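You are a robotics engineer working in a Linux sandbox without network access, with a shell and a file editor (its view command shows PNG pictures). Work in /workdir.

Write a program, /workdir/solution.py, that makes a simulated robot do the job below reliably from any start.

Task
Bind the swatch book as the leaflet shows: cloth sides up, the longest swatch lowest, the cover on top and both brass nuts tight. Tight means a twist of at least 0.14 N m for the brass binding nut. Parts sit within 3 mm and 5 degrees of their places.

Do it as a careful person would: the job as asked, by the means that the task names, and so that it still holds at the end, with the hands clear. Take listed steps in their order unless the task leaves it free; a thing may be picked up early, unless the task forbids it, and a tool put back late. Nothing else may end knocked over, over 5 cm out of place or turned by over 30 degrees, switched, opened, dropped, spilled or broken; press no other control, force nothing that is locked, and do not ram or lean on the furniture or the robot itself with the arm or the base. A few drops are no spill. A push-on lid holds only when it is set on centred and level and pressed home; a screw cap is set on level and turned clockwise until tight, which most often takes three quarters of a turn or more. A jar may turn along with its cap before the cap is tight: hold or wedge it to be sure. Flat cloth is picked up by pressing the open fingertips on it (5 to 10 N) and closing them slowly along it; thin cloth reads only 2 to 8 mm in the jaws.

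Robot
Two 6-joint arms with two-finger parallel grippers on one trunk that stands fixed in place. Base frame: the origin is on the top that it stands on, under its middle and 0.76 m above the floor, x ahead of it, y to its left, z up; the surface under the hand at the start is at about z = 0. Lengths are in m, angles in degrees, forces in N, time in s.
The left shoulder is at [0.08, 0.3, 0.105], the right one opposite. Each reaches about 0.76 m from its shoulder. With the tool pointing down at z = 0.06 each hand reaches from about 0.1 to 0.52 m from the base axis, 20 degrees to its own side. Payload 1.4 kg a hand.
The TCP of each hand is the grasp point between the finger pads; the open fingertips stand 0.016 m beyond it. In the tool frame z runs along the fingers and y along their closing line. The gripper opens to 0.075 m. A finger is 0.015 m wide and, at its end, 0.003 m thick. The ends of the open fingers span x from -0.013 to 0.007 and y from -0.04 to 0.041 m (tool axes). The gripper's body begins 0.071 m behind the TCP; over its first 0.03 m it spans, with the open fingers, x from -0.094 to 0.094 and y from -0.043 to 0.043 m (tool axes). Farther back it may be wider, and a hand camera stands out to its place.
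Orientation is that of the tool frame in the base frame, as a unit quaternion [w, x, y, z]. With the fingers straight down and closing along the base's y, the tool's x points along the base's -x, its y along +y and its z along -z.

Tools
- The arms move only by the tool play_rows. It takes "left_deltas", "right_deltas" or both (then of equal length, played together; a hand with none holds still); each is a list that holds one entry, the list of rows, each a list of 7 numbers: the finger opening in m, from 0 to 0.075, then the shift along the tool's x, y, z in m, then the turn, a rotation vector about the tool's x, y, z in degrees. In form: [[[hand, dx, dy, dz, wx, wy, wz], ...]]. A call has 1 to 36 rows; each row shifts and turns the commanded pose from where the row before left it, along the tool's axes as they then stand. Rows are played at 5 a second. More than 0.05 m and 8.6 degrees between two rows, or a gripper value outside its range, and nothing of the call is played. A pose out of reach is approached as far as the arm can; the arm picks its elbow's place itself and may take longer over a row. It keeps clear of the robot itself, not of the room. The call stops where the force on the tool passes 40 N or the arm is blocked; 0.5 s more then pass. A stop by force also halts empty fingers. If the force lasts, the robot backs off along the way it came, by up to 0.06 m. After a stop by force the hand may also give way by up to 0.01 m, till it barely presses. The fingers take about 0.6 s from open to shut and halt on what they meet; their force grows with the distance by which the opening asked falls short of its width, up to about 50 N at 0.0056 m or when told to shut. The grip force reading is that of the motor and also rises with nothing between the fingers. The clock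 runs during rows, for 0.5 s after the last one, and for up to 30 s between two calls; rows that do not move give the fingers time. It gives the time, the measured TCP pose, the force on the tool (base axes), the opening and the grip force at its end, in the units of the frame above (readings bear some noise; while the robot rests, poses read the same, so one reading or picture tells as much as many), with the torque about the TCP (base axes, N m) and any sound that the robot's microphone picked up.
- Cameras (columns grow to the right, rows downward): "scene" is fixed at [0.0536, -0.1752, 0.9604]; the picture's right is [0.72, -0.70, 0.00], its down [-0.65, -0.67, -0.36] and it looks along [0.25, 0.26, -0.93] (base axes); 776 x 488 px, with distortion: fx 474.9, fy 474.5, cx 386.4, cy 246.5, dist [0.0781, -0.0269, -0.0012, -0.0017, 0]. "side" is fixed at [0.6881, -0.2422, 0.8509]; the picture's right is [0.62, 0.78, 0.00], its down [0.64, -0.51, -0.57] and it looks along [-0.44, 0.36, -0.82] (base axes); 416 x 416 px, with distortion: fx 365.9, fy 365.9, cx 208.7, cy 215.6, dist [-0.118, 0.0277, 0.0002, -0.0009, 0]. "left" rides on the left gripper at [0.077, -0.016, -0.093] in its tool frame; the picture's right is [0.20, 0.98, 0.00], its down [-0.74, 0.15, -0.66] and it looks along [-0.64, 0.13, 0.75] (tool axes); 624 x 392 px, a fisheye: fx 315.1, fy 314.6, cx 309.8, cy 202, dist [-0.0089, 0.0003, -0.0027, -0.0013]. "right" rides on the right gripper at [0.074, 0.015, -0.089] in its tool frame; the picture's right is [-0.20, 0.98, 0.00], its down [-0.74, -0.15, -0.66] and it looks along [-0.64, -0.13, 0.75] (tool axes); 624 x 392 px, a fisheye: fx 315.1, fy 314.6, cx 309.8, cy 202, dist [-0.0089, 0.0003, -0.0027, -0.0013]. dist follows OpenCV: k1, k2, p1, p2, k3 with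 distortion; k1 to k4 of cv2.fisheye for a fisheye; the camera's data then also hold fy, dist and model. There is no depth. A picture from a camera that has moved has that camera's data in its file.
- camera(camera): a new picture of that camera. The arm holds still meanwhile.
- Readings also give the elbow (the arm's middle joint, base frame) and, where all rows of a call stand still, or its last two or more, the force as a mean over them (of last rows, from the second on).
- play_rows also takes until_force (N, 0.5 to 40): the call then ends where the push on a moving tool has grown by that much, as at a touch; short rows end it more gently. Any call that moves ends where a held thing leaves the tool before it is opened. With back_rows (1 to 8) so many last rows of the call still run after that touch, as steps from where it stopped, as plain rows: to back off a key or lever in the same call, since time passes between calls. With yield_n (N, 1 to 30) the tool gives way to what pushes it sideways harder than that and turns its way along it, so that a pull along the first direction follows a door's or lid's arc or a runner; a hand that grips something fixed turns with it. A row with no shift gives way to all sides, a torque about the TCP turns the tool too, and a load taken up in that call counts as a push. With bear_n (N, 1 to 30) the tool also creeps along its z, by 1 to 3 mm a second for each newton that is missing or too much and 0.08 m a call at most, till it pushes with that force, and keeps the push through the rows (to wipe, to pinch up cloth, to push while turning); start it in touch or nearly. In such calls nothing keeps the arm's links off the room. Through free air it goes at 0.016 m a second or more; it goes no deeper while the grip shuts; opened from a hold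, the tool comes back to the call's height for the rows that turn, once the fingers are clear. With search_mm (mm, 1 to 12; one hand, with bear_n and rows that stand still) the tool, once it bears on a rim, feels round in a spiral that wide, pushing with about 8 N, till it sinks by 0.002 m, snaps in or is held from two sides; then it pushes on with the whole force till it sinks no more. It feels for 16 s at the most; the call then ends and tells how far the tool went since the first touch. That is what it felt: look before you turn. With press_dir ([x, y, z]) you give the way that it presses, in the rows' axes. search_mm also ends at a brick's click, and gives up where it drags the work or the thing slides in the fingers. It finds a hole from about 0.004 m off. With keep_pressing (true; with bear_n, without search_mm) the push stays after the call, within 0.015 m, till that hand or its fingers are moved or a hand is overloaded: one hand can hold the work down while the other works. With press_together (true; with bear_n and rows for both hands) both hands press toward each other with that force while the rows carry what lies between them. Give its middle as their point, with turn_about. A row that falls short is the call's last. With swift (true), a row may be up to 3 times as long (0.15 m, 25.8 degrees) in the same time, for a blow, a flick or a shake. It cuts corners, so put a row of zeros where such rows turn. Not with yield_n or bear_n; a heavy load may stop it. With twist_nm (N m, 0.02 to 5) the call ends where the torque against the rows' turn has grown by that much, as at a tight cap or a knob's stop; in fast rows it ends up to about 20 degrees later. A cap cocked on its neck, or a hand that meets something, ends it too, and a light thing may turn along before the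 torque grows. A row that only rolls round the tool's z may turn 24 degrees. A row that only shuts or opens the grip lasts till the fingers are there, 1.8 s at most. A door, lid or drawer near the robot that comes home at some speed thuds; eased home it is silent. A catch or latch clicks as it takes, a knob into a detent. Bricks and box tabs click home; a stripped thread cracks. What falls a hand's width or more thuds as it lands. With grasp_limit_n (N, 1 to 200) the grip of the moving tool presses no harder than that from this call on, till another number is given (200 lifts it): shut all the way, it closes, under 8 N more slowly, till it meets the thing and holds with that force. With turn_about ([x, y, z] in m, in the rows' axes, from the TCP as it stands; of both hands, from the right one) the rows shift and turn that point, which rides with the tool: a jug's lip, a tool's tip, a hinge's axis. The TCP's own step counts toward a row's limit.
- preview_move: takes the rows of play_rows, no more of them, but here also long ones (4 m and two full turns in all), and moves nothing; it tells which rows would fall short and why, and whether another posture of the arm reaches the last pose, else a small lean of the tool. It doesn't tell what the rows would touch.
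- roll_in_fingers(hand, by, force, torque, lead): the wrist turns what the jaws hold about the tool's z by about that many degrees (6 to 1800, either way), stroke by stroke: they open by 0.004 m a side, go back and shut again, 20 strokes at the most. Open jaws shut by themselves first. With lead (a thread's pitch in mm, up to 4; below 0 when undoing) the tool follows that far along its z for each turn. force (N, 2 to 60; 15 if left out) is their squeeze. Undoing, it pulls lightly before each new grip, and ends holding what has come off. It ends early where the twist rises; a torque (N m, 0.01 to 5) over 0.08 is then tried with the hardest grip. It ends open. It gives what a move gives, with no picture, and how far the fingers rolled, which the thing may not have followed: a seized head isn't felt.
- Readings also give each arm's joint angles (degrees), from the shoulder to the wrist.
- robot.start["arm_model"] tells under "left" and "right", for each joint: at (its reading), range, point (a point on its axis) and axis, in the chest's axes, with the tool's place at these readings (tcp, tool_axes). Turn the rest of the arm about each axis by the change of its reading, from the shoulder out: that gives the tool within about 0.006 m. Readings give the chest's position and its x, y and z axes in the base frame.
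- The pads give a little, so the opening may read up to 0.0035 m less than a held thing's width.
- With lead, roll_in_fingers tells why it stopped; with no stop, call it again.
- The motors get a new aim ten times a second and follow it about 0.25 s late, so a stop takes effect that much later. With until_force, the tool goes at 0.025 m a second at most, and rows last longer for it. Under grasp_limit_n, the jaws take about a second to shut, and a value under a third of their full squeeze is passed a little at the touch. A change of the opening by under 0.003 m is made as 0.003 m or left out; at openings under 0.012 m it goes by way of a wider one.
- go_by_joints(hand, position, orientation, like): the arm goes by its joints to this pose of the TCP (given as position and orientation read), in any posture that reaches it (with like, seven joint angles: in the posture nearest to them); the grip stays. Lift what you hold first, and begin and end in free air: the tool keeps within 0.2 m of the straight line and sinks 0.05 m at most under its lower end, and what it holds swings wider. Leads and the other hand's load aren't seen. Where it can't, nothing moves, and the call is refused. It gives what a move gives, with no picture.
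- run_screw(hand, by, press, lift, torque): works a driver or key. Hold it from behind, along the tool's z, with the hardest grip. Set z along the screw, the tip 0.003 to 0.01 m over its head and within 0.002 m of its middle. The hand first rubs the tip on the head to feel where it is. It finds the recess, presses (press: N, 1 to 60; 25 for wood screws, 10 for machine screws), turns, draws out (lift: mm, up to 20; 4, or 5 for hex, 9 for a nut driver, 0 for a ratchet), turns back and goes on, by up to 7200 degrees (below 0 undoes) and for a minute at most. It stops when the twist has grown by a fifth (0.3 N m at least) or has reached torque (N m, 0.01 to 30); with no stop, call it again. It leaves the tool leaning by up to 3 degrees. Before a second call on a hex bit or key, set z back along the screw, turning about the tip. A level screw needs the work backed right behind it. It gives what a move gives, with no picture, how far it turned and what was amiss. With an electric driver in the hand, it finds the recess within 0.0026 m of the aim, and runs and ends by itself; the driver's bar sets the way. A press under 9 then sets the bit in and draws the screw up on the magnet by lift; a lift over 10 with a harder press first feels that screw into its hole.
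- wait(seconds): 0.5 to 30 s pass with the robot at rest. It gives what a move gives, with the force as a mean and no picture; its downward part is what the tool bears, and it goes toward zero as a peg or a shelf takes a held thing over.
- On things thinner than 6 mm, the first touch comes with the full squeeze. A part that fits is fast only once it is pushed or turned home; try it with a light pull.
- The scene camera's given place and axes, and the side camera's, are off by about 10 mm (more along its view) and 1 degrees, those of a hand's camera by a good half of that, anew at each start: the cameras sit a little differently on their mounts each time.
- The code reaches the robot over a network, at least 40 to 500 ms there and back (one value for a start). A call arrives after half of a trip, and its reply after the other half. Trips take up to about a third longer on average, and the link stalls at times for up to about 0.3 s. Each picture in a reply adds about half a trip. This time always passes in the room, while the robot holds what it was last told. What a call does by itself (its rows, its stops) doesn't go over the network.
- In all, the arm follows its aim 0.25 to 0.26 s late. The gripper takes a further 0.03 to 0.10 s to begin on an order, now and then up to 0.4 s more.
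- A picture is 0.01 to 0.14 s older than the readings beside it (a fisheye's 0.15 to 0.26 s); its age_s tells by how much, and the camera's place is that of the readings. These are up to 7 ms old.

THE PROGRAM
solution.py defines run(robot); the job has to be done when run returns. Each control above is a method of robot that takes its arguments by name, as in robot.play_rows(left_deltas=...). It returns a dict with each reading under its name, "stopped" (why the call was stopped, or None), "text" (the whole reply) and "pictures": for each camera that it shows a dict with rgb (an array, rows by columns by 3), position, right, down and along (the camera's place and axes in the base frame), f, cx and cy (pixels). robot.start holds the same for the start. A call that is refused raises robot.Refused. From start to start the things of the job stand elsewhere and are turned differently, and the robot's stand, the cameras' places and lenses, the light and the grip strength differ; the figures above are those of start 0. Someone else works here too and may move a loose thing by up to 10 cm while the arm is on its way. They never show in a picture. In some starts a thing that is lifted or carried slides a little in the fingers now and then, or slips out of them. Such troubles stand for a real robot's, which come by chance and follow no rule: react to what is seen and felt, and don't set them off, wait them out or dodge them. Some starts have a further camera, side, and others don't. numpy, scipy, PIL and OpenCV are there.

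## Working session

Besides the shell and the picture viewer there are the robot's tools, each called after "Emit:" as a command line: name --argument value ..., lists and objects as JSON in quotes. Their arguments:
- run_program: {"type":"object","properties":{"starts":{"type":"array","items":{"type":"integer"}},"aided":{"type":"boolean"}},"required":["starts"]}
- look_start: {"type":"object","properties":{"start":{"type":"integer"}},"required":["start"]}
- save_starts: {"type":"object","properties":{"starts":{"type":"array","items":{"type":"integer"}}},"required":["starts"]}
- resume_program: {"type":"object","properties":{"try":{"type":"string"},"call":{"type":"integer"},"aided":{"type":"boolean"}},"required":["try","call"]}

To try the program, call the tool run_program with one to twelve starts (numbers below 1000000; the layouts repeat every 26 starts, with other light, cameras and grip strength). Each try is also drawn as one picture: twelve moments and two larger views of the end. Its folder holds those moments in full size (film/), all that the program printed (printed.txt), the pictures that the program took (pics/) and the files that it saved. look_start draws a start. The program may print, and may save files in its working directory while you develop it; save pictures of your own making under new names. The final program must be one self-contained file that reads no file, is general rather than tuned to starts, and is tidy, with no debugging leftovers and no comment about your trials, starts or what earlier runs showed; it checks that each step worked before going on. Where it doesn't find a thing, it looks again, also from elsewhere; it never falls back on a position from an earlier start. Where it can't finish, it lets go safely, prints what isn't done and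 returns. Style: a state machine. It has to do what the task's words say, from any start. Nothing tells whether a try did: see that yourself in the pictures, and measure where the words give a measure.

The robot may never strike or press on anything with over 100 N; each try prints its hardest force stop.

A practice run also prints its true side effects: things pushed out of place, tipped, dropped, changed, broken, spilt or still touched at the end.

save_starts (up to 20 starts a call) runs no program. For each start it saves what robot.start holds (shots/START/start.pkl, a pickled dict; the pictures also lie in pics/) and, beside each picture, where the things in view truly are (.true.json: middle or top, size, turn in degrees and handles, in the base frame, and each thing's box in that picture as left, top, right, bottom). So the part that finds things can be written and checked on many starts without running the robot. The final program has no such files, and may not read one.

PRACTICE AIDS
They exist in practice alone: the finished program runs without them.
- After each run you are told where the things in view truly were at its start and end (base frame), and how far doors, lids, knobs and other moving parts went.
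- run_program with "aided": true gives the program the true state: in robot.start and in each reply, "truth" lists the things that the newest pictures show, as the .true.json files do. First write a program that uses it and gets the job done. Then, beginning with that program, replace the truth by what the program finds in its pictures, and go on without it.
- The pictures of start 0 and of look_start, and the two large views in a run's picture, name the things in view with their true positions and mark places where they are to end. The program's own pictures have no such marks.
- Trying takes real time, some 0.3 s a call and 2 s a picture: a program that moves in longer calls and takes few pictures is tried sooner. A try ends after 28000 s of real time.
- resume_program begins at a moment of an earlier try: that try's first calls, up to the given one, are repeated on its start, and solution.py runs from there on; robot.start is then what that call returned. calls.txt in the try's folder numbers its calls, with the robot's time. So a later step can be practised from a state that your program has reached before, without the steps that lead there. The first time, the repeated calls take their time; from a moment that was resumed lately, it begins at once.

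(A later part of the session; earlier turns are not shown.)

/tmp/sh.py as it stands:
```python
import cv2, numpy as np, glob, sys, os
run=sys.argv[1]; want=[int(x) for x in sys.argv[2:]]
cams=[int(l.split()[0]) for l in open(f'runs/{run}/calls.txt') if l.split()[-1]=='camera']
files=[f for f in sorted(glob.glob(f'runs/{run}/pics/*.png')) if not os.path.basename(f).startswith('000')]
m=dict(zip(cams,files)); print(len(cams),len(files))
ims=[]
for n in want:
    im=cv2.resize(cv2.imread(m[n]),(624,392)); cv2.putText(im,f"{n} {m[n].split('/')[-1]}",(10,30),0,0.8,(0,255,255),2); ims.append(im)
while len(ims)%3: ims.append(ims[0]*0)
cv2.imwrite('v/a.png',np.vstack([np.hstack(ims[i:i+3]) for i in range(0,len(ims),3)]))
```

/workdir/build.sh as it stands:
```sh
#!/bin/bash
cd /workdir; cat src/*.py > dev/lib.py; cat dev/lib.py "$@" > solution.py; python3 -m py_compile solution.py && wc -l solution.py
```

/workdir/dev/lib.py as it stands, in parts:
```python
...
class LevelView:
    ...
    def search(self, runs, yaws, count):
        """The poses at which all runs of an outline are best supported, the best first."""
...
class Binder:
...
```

```bash
cd /workdir && cat dev/log.py | head -120; cat /tmp/tail178.py; sed -n 66,92p runs/033_start193/log.txt | cut -c1-220
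```

```text
# ---- dev logging
import copy, os
STATES = 'prepare locate_jig survey choose approach slide_clear grasp set_down line_up thread lay_down inspect press start_nut wind_back run_down tighten check_nut revisit_nut recover finish'.split()
RECORD = None
class Proxy:
    def __init__(s, robot, n=0): s.r, s.n, s.start, s.Refused, s.t, s.truth, s.pics, s._p = robot, n, robot.start, robot.Refused, 0, [], 0, 0
    def __getattr__(s, name):
        def call(**k):
            s.n += 1; r = getattr(s.r, name)(**k); s.t = r.get('t', s.t)
            if RECORD: pickle.dump((s.n, name, {a: b for a, b in k.items() if 'deltas' not in a}, {**r, 'pictures': {c: {**p, 'rgb': None} for c, p in r.get('pictures', {}).items()}}), RECORD); RECORD.flush()
            if name == 'camera': s.truth = r.get('truth', [])
            elif name == 'preview_move': s.previews = getattr(s, '_p', 0) + 1; s._p = s.previews
            elif r['stopped'] or [x for x in extra(r) if x.strip()]: say('    !', s.n, name, {a: b for a, b in k.items() if 'deltas' not in a}, ' / '.join(extra(r))[:300])
            return r
        return call
def checkpoint(B, name):
    robot = B.robot; B.robot = None; troubles = B.troubles; B.troubles = troubles[:1] and ()
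    for a in B.arms.values(): a.robot = None; a.reply = {k: v for k, v in a.reply.items() if k not in ('pictures', 'arm_model')}
    os.makedirs('cp', exist_ok=True); pickle.dump((name, B), open(f'cp/{robot.n}.pkl', 'wb'))
    B.robot = robot; B.troubles = troubles
    for a in B.arms.values(): a.robot = robot
def wrap(cls, name, before=None, after=None):
    if not hasattr(cls, name): return
    f = getattr(cls, name)
    def g(self, *a, **k):
        if before: before(self, *a)
        try: r = f(self, *a, **k)
        except Setback as e:
            if name in STATES and after is None and before is not clear: say('  SETBACK', e)
            raise
        if after: after(self, r, *a)
        return r
    g.__name__ = name; setattr(cls, name, g)
def enter(name):
    def before(B):
        say(f"{B.robot.t:6.1f} #{B.robot.n} {name} [{len(B.done)}] {B.arm.side}")
        if not os.environ.get('REPLAY'): checkpoint(B, name)
    return before
for n in STATES: wrap(Binder, n, enter(n))
def truly(B):
    out = []
    for x in B.robot.truth:
        if B.todo and (B.part.length and abs(x['size'][0] - B.part.length) < .002 and 'swatch' in x['name'] or not B.part.length and 'binding nut' in x['name']):
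            out.append(f"TRUE({x['centre'][0]*1e3:.0f} {x['centre'][1]*1e3:.0f} {x['centre'][2]*1e3:.0f} yaw {x['yaw']:.0f} tilt {x['tilt']})")
    return ' '.join(out)
def mid(B, T): return where(T @ shift(B.part.middle, 0, -B.part.height / 2))
LAST = {}
wrap(Picture, 'fit', None, lambda p, r, *a: LAST.setdefault('fits', []).append(r) if len(LAST.get('fits', [])) < 500 else None)
def clear(*a): LAST['fits'] = []
def best(): return max(LAST['fits'], key=lambda f: f.score)
wrap(Binder, 'notice', None, lambda B, r, *a: say('    seen', ' '.join(f"{s.length*1e3:.0f}@({s.frame[0,3]*1e3:.0f},{s.frame[1,3]*1e3:.0f},{s.frame[2,3]*1e3:.0f},{np.degrees(yaw_of(s.frame)):.0f})" for s in r)))
wrap(Binder, 'plan_for', None, lambda B, r, *a: say('    plan', r.arm.side, where(r.frame), 'SR'[int(r.grip[0,0] > 0)], round(np.degrees(np.arcsin(-r.grip[2,0]))), '' if r.direct else 'via stopover', f'over {r.arm.overreach(r.tool)*1e3:.0f}'))
wrap(Binder, 'measure', clear, lambda B, r, *a: say('    measure', mid(B, r), shares(best()), truly(B)))
wrap(Binder, 'measure_held', clear, lambda B, r, p: say('    held', '' if r else 'NOT SEEN', show(B.plan.grip @ B.held @ shift(B.part.middle) @ shift(-B.part.middle)), 'at', show(inverse(B.book() @ B.part.seat) @ B.arm.tool @ B.held), shares(best()), f"op {B.arm.opening*1e3:.1f}", truly(B)))
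wrap(Binder, 'see_book', clear, lambda B, r, *a: say('    book', where(B.arm.jig), 'back', show(inverse(B.arm.jig) @ B.book()), '|', shares(max(LAST['fits'][-2:], key=lambda f: f.score)), truly_back(B)))
def truly_back(B): return ' '.join(f"BACK({x['centre'][0]*1e3:.0f} {x['centre'][1]*1e3:.0f} yaw {x['yaw']:.0f})" for x in B.robot.truth if 'book back' in x['name'])
wrap(Arm, 'settle', None, lambda A, r, goal, *a: say('    settled', show(inverse(goal) @ A.tool), 'trim', np.degrees(A.trim)))
_tick = Binder.tick_off
def tick(B):
    say('    DONE', B.part.name); return _tick(B)
Binder.tick_off = tick
wrap(Binder, 'lies_flat', clear, lambda B, r, p: say('    flat', r, shares(best()), show(inverse(B.book() @ B.part.seat) @ p.eye @ best().in_camera), truly(B)))
def turned(B, r, *a):
    A = B.arm; say('    turned', A.stopped, f'{B.turns:.2f}', where(inverse(B.book() @ B.part.seat) @ B.nut), f'j6 {np.degrees(A.joints[5]):.0f}', 'F', A.force, 'M', A.reply[f'{A.side}_wrist_torque'], f'op {A.opening*1e3:.1f}', A.reply[f'{A.side}_grip_force'])
wrap(Binder, 'turn_nut', None, turned)
wrap(Binder, 'see_nut', clear, lambda B, r, *a: say('    nut', r, where(inverse(B.book() @ B.part.seat) @ B.nut), 'in hand', (inverse(B.arm.tool) @ B.nut)[:3, 3] * 1e3, shares(best()), truly(B)))
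import types
_m = sys.modules['sol'] = types.ModuleType('sol')
for _n in 'Binder Arm Plate Nut Plan Spot Fit Picture plate_outline cover_outline'.split():
    globals()[_n].__module__ = 'sol'; setattr(_m, _n, globals()[_n])
RESUME = None
def run(robot):
    global RECORD
    if not os.environ.get('REPLAY'):
        RECORD = open('replies.pkl', 'wb'); pickle.dump((0, 'start', {}, robot.start), RECORD)
    if RESUME:
        name, B = pickle.load(open(RESUME, 'rb')); B.robot = Proxy(robot, int(os.path.basename(RESUME)[:-4]))
        B.troubles = Setback, robot.Refused, np.linalg.LinAlgError
        for a in B.arms.values(): a.robot = B.robot
        B.prepare = getattr(B, name)
        _cp = checkpoint
        def first():
            del B.prepare; return getattr(B, name)
        B.prepare = first
    else: B = Binder(Proxy(robot))
    B.run(); say('END', B.robot.t, B.robot.n, 'previews', B.robot._p, 'todo', len(B.todo))
RESUME='/workdir/runs/029_start178/cp/235.pkl'
Binder.slides=0; Arm.load=None
_t2=Binder.tick_off
def _stop(B):
    r=_t2(B); B.steps=1000; return r
Binder.tick_off=_stop
 249.0 #99 grasp [1] left
    measure (119.1 120.1 2.4 yaw -13.5 tilt 0.0 0.0) spine:3/3 near:44/44 far:47/47 hole 0:18/20 hole 1:18/20 end:13/14 TRUE(120 120 2 yaw -15 tilt 0)
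    settled [1.0 -0.6 -2.6 | 0.5 0.0 -0.1] trim [ 0.39  0.28  0.31 -0.44  0.35  0.26]
 260.3 #106 line_up [1] left
    held  [0.8 0.3 -2.3 | 0.3 -0.0 -0.3] at [30.1 -206.0 65.7 | -0.3 0.2 74.7] spine:3/3 near:24/25 far:37/38 hole 0:13/20 hole 1:15/20 end:12/14 op 54.0 TRUE(117 118 82 yaw -15 tilt 0)
    held  [0.8 0.3 -2.1 | 0.0 -0.0 -0.3] at [-14.5 40.6 60.2 | -0.5 0.4 -0.2] spine:3/3 near:24/24 far:37/38 hole 0:14/20 hole 1:14/20 end:14/14 op 54.0 TRUE(322 134 77 yaw -90 tilt 0)
    book (279.7 162.9 0.0 yaw -89.9 tilt 0.0 0.0) back [-0.1 -0.7 0.0 | 0.0 0.0 0.1] | post 0:28/32 post 1:30/32 BACK(280 111 yaw -90)
 266.9 #110 thread [1] left
    ! 111 play_rows {} heard: thud / stopped in row 5 (left hand): the held thing left the tool; the commanded pose is now the measured one
  SETBACK the left arm was stopped: stopped in row 5 (left hand): the held thing left the tool; the commanded pose is now the measured one
 269.2 #111 recover [1] left
 271.6 #113 inspect [1] left
    book (279.7 162.9 0.0 yaw -89.9 tilt 0.0 0.0) back [-1.2 0.3 0.0 | 0.0 0.0 0.3] | post 0:21/32 post 1:27/32 BACK(280 111 yaw -90)
    flat False spine:15/18 near:47/47 far:1/47 hole 0:5/20 hole 1:4/20 end:1/14 [-1.8 -1.4 -0.1 | -0.0 0.1 -0.1] TRUE(322 129 16 yaw -94 tilt 3)
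    VIEW 0 left False -9.5
    flat True spine:12/18 near:44/44 far:3/44 hole 0:7/20 hole 1:7/20 end:0/14 [-2.5 -1.2 -0.1 | -0.0 0.1 -0.1] TRUE(455 359 15 yaw -86 tilt 0)
    NEG 0 True -1.5
    book (279.9 163.3 0.0 yaw -89.6 tilt 0.0 0.0) back [-0.4 -0.2 0.0 | 0.0 0.0 0.2] | post 0:32/32 post 1:30/32 BACK(280 111 yaw -90)
    flat False spine:3/18 near:46/47 far:5/47 hole 0:8/20 hole 1:10/20 end:9/14 [-0.4 -0.0 -0.3 | -0.0 0.1 0.1] TRUE(322 129 16 yaw -94 tilt 3)
    VIEW 1 left False -10.5
    flat True spine:1/18 near:43/44 far:2/44 hole 0:7/20 hole 1:9/20 end:0/14 [0.3 -1.2 -0.1 | 0.0 -0.0 -0.0] TRUE(455 359 15 yaw -86 tilt 0)
    NEG 1 True -1.5
 277.1 #117 inspect [1] left
    book (280.0 163.3 0.0 yaw -89.7 tilt 0.0 0.0) back [-0.2 -0.5 0.0 | 0.0 0.0 0.3] | post 0:22/32 post 1:23/32 BACK(280 111 yaw -90)
    flat False spine:15/18 near:47/47 far:6/47 hole 0:8/20 hole 1:3/20 end:4/14 [-1.9 -1.3 0.1 | 0.0 -0.2 -0.3] TRUE(322 129 16 yaw -94 tilt 3)
    book (280.1 163.3 0.0 yaw -89.7 tilt 0.0 0.0) back [-0.1 -0.5 0.0 | 0.0 0.0 0.1] | post 0:28/32 post 1:29/32 BACK(280 111 yaw -90)
    flat False spine:3/18 near:47/47 far:9/47 hole 0:6/20 hole 1:14/20 end:9/14 [-0.4 -0.0 -0.3 | -0.0 0.2 -0.0] TRUE(322 129 16 yaw -94 tilt 3)
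```

```bash
cd /workdir && cat > /tmp/tail_r.py <<'EOF'
RESUME='/workdir/runs/033_start193/cp/111.pkl'
_t2=Binder.tick_off
def _stop(B):
    r=_t2(B); B.steps=1000; return r
Binder.tick_off=_stop
EOF
./build.sh dev/dbg.py dev/log.py /tmp/tail_r.py; sed -n 108,114p runs/033_start193/calls.txt | cut -c1-150
```

```text
1930 solution.py
108 265.3 s play_rows
109 266.9 s play_rows
110 266.9 s camera
111 269.2 s play_rows
112 270.4 s play_rows
113 271.6 s play_rows
114 273.1 s play_rows
```

Emit:
resume_program --try "033_start193" --call 111 --aided true

```text
start 193: the program ran to its end; ended at 460 s after 106 calls; force stops 0; side effects: none; picture: runs/035_start193/film.png
truly, at the start (base frame, m): blue canvas swatch middle [0.388, -0.115, 0.015], turned -87.0 degrees; beige canvas swatch middle [0.201, 0.34, 0.015], turned -86.0 degrees; green canvas swatch middle [0.455, 0.359, 0.015], turned -86.0 degrees; yellow canvas swatch middle [0.218, -0.124, 0.015], turned -87.0 degrees; red canvas swatch middle [0.286, 0.346, 0.015], turned -86.0 degrees; grey canvas swatch middle [0.473, -0.11, 0.015], turned -87.0 degrees; teal canvas swatch middle [0.303, -0.119, 0.015], turned -87.0 degrees; orange canvas swatch middle [0.37, 0.353, 0.015], turned -86.0 degrees; swatch book cover middle [0.385, 0.109, 0.015], turned -102.0 degrees; brass binding nut middle [0.325, -0.014, 0.007], turned 49.0 degrees; brass binding nut middle [0.37, 0.196, 0.007], turned 87.0 degrees; rain hood middle [0.36, -0.35, 0.016], turned 0.0 degrees; swatch rest middle [0.327, 0.35, 0.007], turned -86.0 degrees; knurled hood nut middle [0.5, -0.44, 0.012], turned 0.0 degrees; cracked louver middle [0.23, -0.36, 0.017], turned 0.0 degrees; cover pole middle [0.38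, -0.5, 0.099], turned 0.0 degrees
truly, at the end (base frame, m): blue canvas swatch middle [0.279, 0.114, 0.013], turned -91.0 degrees; beige canvas swatch middle [0.279, 0.119, 0.017], turned -90.0 degrees; green canvas swatch middle [0.455, 0.359, 0.015], turned -86.0 degrees; yellow canvas swatch middle [0.218, -0.124, 0.015], turned -87.0 degrees; red canvas swatch middle [0.286, 0.346, 0.015], turned -86.0 degrees; grey canvas swatch middle [0.473, -0.11, 0.015], turned -87.0 degrees; teal canvas swatch middle [0.303, -0.119, 0.015], turned -87.0 degrees; orange canvas swatch middle [0.37, 0.353, 0.015], turned -86.0 degrees; swatch book cover middle [0.449, 0.059, 0.015], turned -80.0 degrees; brass binding nut middle [0.325, -0.014, 0.007], turned 49.0 degrees; brass binding nut middle [0.41, 0.193, 0.007], turned 84.0 degrees; scrap tray middle [0.215, -0.51, 0.014], turned 0.0 degrees; cracked louver middle [0.23, -0.36, 0.017], turned 0.0 degrees; cover pole middle [0.38, -0.5, 0.099], turned 0.0 degrees; swatch rest middle [0.327, 0.35, 0.007], turned -86.0 degrees; rain hood middle [0.36, -0.35, 0.016], turned 0.0 degrees
Setback with the swatch of 164 mm: it is not in its place
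Setback with the swatch of 164 mm: the fingers did not close on it
Setback with the swatch of 164 mm: it is not where it was seen
Not done: the swatch of 153 mm, the swatch of 142 mm, the swatch of 131 mm, the swatch of 120 mm, the swatch of 109 mm, the swatch of 98 mm, the cover, the first nut, the second nut
```

```bash
cd /workdir && cut -c1-230 runs/035_start193/log.txt | grep -v "^    book" | head -70
```

```text
   0.0 #111 recover [1] left
 271.6 #113 inspect [1] left
    flat False spine:15/18 near:47/47 far:2/47 hole 0:6/20 hole 1:4/20 end:1/14 [-1.7 -1.5 -0.1 | -0.0 0.2 0.0] TRUE(322 129 16 yaw -94 tilt 3)
    flat False spine:1/18 near:47/47 far:5/47 hole 0:5/20 hole 1:12/20 end:9/14 [-0.3 -0.2 -0.3 | -0.0 0.2 0.1] TRUE(322 129 16 yaw -94 tilt 3)
    seen 162@(324,176,21,-93)
    seen 129@(278,370,20,-86) 86@(386,117,16,-102) 118@(459,-76,24,-87)
  SETBACK it is not in its place
 277.2 #117 recover [1] left
    seen 116@(458,-76,26,-87)
 283.1 #120 choose [1] left
    plan left (324.0 175.6 20.9 yaw -93.2 tilt 2.7 0.1) S 0  over 0
 283.1 #121 approach [1] left
    seen 162@(325,176,20,-93) 86@(385,121,20,-100)
    measure (322.6 131.2 17.2 yaw -93.1 tilt 3.6 -0.3) spine:17/18 near:47/47 far:47/47 hole 0:10/20 hole 1:11/20 end:14/14 TRUE(322 129 16 yaw -94 tilt 3)
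    plan left (325.2 176.1 19.3 yaw -93.1 tilt 3.6 -0.3) S 0  over 0
 289.5 #124 grasp [1] left
    measure (320.8 128.1 16.4 yaw -93.2 tilt 3.1 -0.2) spine:2/2 near:44/44 far:47/47 hole 0:13/20 hole 1:16/20 end:12/14 TRUE(322 129 16 yaw -93 tilt 3)
    settled [-0.5 0.9 -6.8 | -0.7 -0.5 -0.2] trim [ 0.25  0.95  0.51 -0.83  0.21  0.05]
  SETBACK the fingers did not close on it
 302.2 #130 recover [1] left
    seen 87@(409,123,20,-86)
 306.1 #133 choose [1] left
    plan left (452.3 406.0 17.0 yaw -85.0 tilt 0.0 0.0) S 0  over 0
 306.1 #134 approach [1] left
    seen 131@(283,375,15,-85) 97@(370,366,16,-85) 152@(452,401,15,-85)
    seen 152@(452,401,15,-85)
  SETBACK it is not where it was seen
 314.7 #138 recover [1] left
    seen 
 318.2 #141 choose [1] left
 318.2 #141 survey [1] left
    seen 143@(215,-88,19,-87) 110@(300,-98,19,-87) 118@(462,-79,24,-86) 0@(321,-10,19,0)
    seen 86@(413,124,14,-87)
    seen 160@(351,181,17,-87) 0@(391,198,9,0)
 333.6 #147 choose [1] left
    plan left (351.0 180.7 17.0 yaw -86.7 tilt 0.0 0.0) S 0  over 0
 333.6 #148 approach [1] left
    seen 160@(353,174,11,-86) 87@(411,122,18,-86)
    measure (355.9 128.8 10.8 yaw -86.4 tilt -8.3 2.1) spine:18/18 near:47/47 far:47/47 hole 0:8/20 hole 1:5/20 end:7/14 TRUE(356 129 11 yaw -86 tilt 12)
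    plan left (352.8 173.7 10.7 yaw -86.4 tilt -8.3 2.1) S 0  over 0
 338.5 #151 slide_clear [1] left
 353.2 #155 choose [1] left
    plan left (380.6 132.2 4.0 yaw -86.4 tilt 0.0 0.0) S 0  over 0
 353.2 #156 approach [1] left
    seen 163@(376,149,10,-85) 85@(435,100,19,-84)
    measure (380.1 104.5 10.8 yaw -85.0 tilt -9.2 1.8) spine:18/18 near:47/47 far:47/47 hole 0:13/20 hole 1:7/20 end:13/14 TRUE(380 104 11 yaw -85 tilt 11)
    plan left (375.8 149.4 10.6 yaw -85.0 tilt -9.2 1.8) S 0  over 0
 355.6 #159 slide_clear [1] left
 370.2 #163 choose [1] left
    plan left (366.1 100.3 4.0 yaw -85.0 tilt 0.0 0.0) S 0  over 0
 370.2 #164 approach [1] left
    seen 162@(374,113,11,-88)
    measure (375.8 68.5 9.1 yaw -87.6 tilt -13.5 -0.3) spine:18/18 near:47/47 far:47/47 hole 0:12/20 hole 1:7/20 end:10/14 TRUE(376 68 10 yaw -88 tilt 16)
    plan left (373.4 113.5 10.9 yaw -87.6 tilt -13.5 -0.3) S 0  over 0
 372.6 #167 slide_clear [1] left
 386.6 #171 choose [1] left
    plan left (383.2 64.4 4.0 yaw -87.6 tilt 0.0 0.0) S 0  over 0
 386.6 #172 approach [1] left
    seen 162@(387,75,10,-88) 106@(219,-88,18,-87) 86@(447,67,17,-79)
    measure (388.8 30.2 8.9 yaw -88.1 tilt -13.1 -0.2) spine:18/18 near:47/47 far:47/47 hole 0:14/20 hole 1:8/20 end:10/14 TRUE(389 29 9 yaw -89 tilt 16)
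    plan left (386.8 75.1 10.6 yaw -88.1 tilt -13.1 -0.2) S 0  over 0
 389.1 #175 slide_clear [1] left
 402.0 #179 choose [1] left
    plan left (370.2 64.0 4.0 yaw -88.1 tilt 0.0 0.0) S 0  over 0
 402.0 #180 approach [1] left
    seen 160@(382,69,10,-89)
    measure (383.4 24.4 8.4 yaw -88.8 tilt -10.8 -0.2) spine:18/18 near:47/47 far:47/47 hole 0:10/20 hole 1:9/20 end:9/14 TRUE(384 23 9 yaw -89 tilt 14)
    plan left (382.1 69.4 10.4 yaw -88.8 tilt -10.8 -0.2) S 0  over 0
 404.5 #183 slide_clear [1] left
 417.5 #187 choose [1] left
```

```bash
cd /workdir && cut -c1-230 runs/035_start193/log.txt | grep -v "^    book" | sed -n 71,100p; python3 /tmp/sh.py 035_start193 >/dev/null 2>&1; ls runs/035_start193/pics | grep png | tr '\n' ' '
```

```text
    plan left (371.0 86.0 4.0 yaw -88.8 tilt 0.0 0.0) S 0  over 0
 417.5 #188 approach [1] left
    seen 160@(381,71,10,-89)
    measure (381.9 26.4 8.5 yaw -89.3 tilt -10.3 0.3) spine:14/18 near:47/47 far:47/47 hole 0:5/20 hole 1:8/20 end:9/14 TRUE(383 24 9 yaw -90 tilt 14)
    plan left (381.0 71.4 10.1 yaw -89.3 tilt -10.3 0.3) S 0  over 0
 420.1 #191 grasp [1] left
    measure (381.7 23.6 8.4 yaw -89.4 tilt -11.8 -0.1) spine:3/3 near:44/44 far:46/47 hole 0:15/20 hole 1:18/20 end:9/14 TRUE(383 24 9 yaw -90 tilt 14)
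    settled [0.7 2.3 -4.7 | -0.4 -0.1 -0.3] trim [ 0.22  0.73  0.19 -0.72  0.31  0.26]
 432.1 #198 line_up [1] left
    held  [0.1 0.1 -4.2 | 0.8 0.0 -0.1] at [95.6 101.4 58.4 | 12.6 0.5 0.2] spine:3/3 near:23/27 far:39/39 hole 0:15/20 hole 1:17/20 end:12/14 op 54.1 TRUE(384 24 75 yaw -90 tilt 13)
    held  [0.3 0.0 -4.1 | 1.1 0.0 0.1] at [-16.4 40.5 60.1 | -0.0 0.5 0.1] spine:3/3 near:28/28 far:38/39 hole 0:15/20 hole 1:12/20 end:14/14 op 54.1 TRUE(321 136 77 yaw -90 tilt 1)
 436.7 #202 thread [1] left
    held  [0.3 -0.0 -4.3 | 1.6 -0.0 0.1] at [-0.3 0.2 44.1 | 0.6 -0.1 -0.2] spine:2/3 near:24/28 far:36/39 hole 0:16/20 hole 1:12/20 end:14/14 op 54.1 TRUE(279 119 61 yaw -90 tilt 0)
    settled [-0.1 -0.0 0.4 | -0.1 0.2 0.2] trim [ 0.17  0.24  0.07 -0.43  0.17  0.27]
    held  [0.2 0.1 -4.3 | 1.4 -0.0 0.1] at [-0.6 0.2 36.1 | 0.0 -0.1 -0.1] spine:1/3 near:26/28 far:35/39 hole 0:19/20 hole 1:14/20 end:14/14 op 54.1 TRUE(279 119 53 yaw -90 tilt 0)
 445.4 #209 lay_down [1] left
 449.9 #212 inspect [1] left
    flat True spine:18/18 near:37/47 far:46/47 hole 0:13/20 hole 1:16/20 end:12/14 [0.0 0.1 -0.4 | -0.1 0.0 -0.4] TRUE(279 119 17 yaw -90 tilt 0)
    DONE the swatch of 164 mm
 452.5 #214 finish [2] left
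END 460.5 217 previews 20 todo 9
145_left.png 147_left.png 151_left.png 154_left.png 157_left.png 165_left.png 168_left.png 171_left.png 174_left.png 176_left.png 178_left.png 181_left.png 184_left.png 193_left.png 202_left.png 210_left.png 219_left.png 228_left.png 231_left.png 237_left.png 240_left.png 243_left.png 248_left.png 253_left.png 
```

View /workdir/runs/035_start193/film.png

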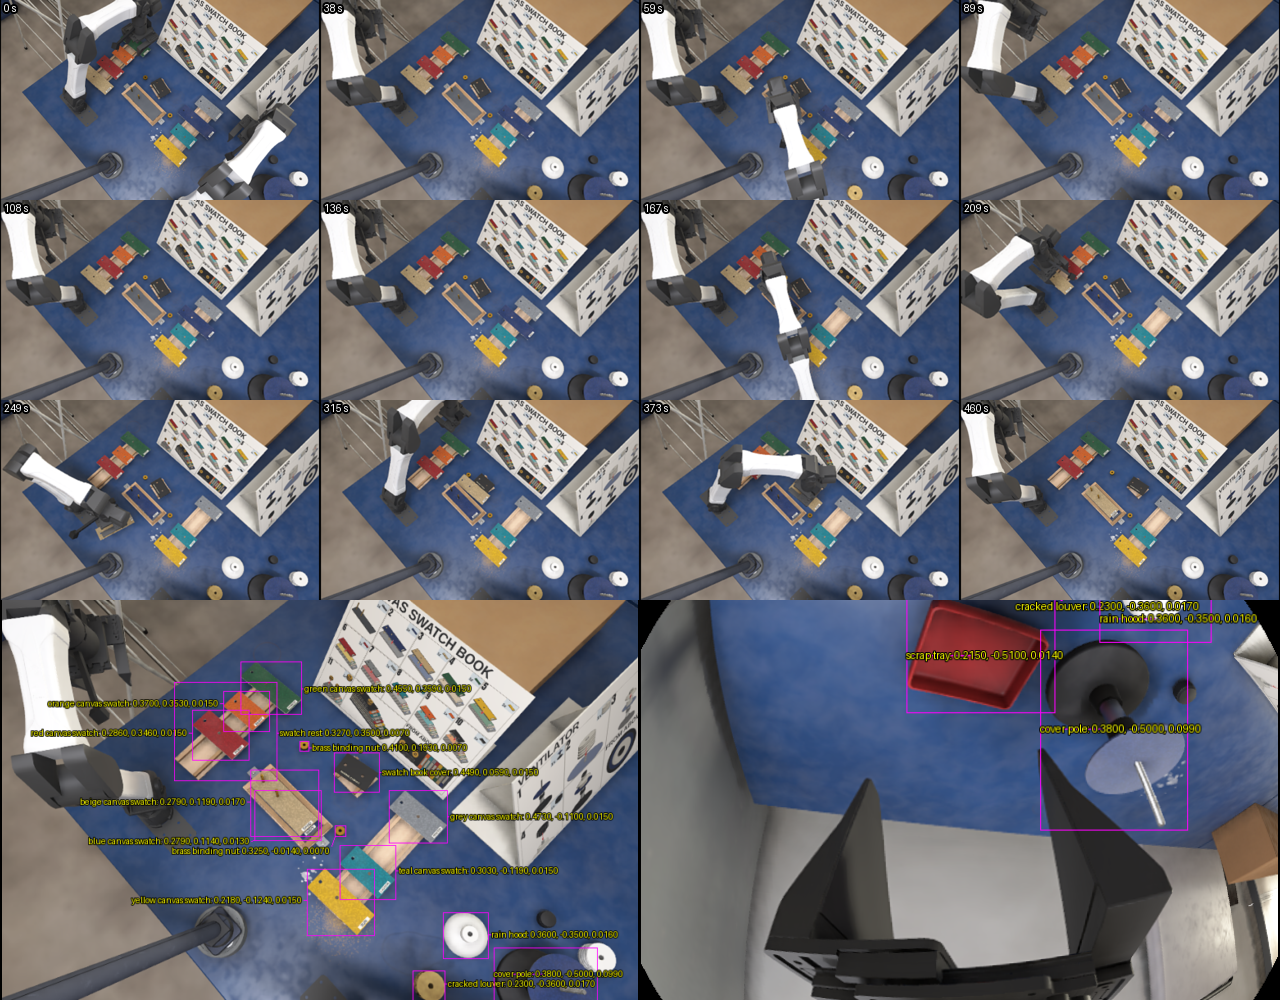

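```bash
cd /workdir && cat > /tmp/t6.py <<'EOF'
import re,glob,numpy as np
rows=[]
for f in sorted(glob.glob('runs/02[5-9]*/log.txt')+glob.glob('runs/03*/log.txt')):
    t=open(f).read()
    for m in re.finditer(r'#(\d+) grasp \[(\d+)\] (\w+)\n(.*?)(?=\n *[\d.]+ #)',t,re.S):
        b=m[4]; s=re.search(r'settled \[(\S+) (\S+) (\S+) \|',b); me=re.search(r'measure \((\S+) (\S+) (\S+) yaw \S+ tilt (\S+) (\S+)\)',b)
        if s and me: rows.append((f[5:17],int(m[1]),int(m[2]),float(me[3]),float(me[4]),float(s[3]),'SETBACK' in b))
print(len(rows))
P=[r for r in rows if r[2]<9]
for name,sel in (('rest',lambda r:r[3]>13),('low',lambda r:r[3]<=13)):
    z=np.array([r[5] for r in P if sel(r) and not r[6]]); print(name,len(z),np.percentile(z,[0,1,5,50,95,100]))
for r in rows:
    if r[6] or r[5]<-4: print(r)
EOF
python3 /tmp/t6.py
```

```text
378
rest 270 [-4.8   -1.831 -1.4   -0.1    1.155  2.8  ]
low 44 [-7.1   -6.283 -4.955 -2.9   -1.335 -0.7  ]
('028_start156', 78, 1, 5.6, 0.5, -5.2, False)
('028_start167', 162, 0, 15.1, -4.2, -4.8, False)
('029_start161', 114, 1, 3.0, 0.0, -5.0, False)
('029_start161', 225, 5, 14.6, 0.0, -0.5, True)
('029_start161', 237, 5, 14.7, 0.0, -1.9, True)
('029_start161', 278, 5, 2.9, 0.0, -4.2, False)
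('029_start165', 97, 1, 2.3, 0.0, -4.3, False)
('029_start174', 160, 5, 14.3, 0.0, -0.2, True)
('029_start176', 112, 1, 2.3, 0.0, -4.4, False)
('029_start176', 246, 5, 2.2, 0.0, -4.3, False)
('029_start178', 239, 6, 6.7, -4.4, -7.1, False)
('029_start178', 267, 6, 8.3, -6.3, -5.7, True)
('029_start178', 280, 6, 9.2, -6.3, -4.3, True)
('029_start178', 294, 6, 6.9, -5.4, -6.0, True)
('029_start178', 308, 6, 8.1, -5.7, -5.4, True)
('029_start178', 322, 6, 7.6, -5.9, -5.3, True)
('029_start178', 336, 6, 8.3, -6.0, -5.1, True)
('032_start193', 261, 5, 14.2, 0.0, -0.3, True)
('033_start178', 193, 5, 2.7, 0.0, -4.1, False)
('033_start191', 384, 4, 4.9, -5.9, -5.7, True)
('033_start193', 491, 1, 15.9, 0.0, -5.4, True)
('035_start193', 124, 1, 16.4, 3.1, -6.8, True)
('035_start193', 191, 1, 8.4, -11.8, -4.7, False)
```

```bash
cd /workdir && for d in runs/0{1[5-9],2,3}*; do n=$(grep -c "Setback" $d/printed.txt 2>/dev/null); s=$(grep -c "left the tool\|not in the fingers\|slid too far" $d/printed.txt 2>/dev/null); m=$(grep -c "not where it was" $d/printed.txt 2>/dev/null); [ "${n:-0}" != 0 ] && echo -n "$(basename $d | sed 's/_start/:/')=$n/$s/$m "; done; echo
```

```text
015:0=3/1/0 015:1=8/1/6 015:12=6/0/0 015:18=4/0/4 015:24=6/0/0 015:25=3/1/1 015:4=6/0/1 015:5=7/0/1 015:7=1/0/1 015:9=6/0/0 016:30=6/0/4 016:32=5/1/1 016:34=1/1/0 016:35=1/0/1 016:39=1/1/0 016:41=4/1/0 016:42=4/2/0 016:50=6/0/0 019:56=7/0/5 019:57=3/2/1 019:58=3/0/1 019:68=3/0/0 019:70=3/0/0 019:72=2/1/1 019:73=1/0/1 019:76=1/0/0 020:80=2/2/0 020:82=2/1/1 020:84=7/0/1 020:89=1/0/1 020:95=1/0/1 020:96=6/0/0 023:104=1/0/1 023:112=1/0/0 023:117=4/0/1 023:124=6/0/5 023:129=1/1/0 027:136=1/0/1 027:139=1/0/1 027:142=3/0/1 027:143=1/0/1 027:145=1/0/0 027:150=7/0/5 027:151=6/0/6 027:154=2/0/2 028:156=1/0/1 028:159=2/0/1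 028:167=6/3/3 028:173=1/1/0 028:175=1/0/0 028:177=1/1/0 029:160=1/1/0 029:161=3/3/0 029:162=1/0/0 029:174=1/1/0 029:178=9/2/0 031:190=1/0/0 031:191=3/0/2 031:193=11/2/8 032:193=4/4/0 033:178=1/1/0 033:181=1/1/0 033:191=8/1/6 033:193=9/1/4 035:193=3/0/1 
```

```bash
cd /workdir && awk 'length>120' src/*.py; rm -rf dev/src_036; cp -r src dev/src_036; ./build.sh dev/dbg.py dev/log.py
```

```text
1925 solution.py
```

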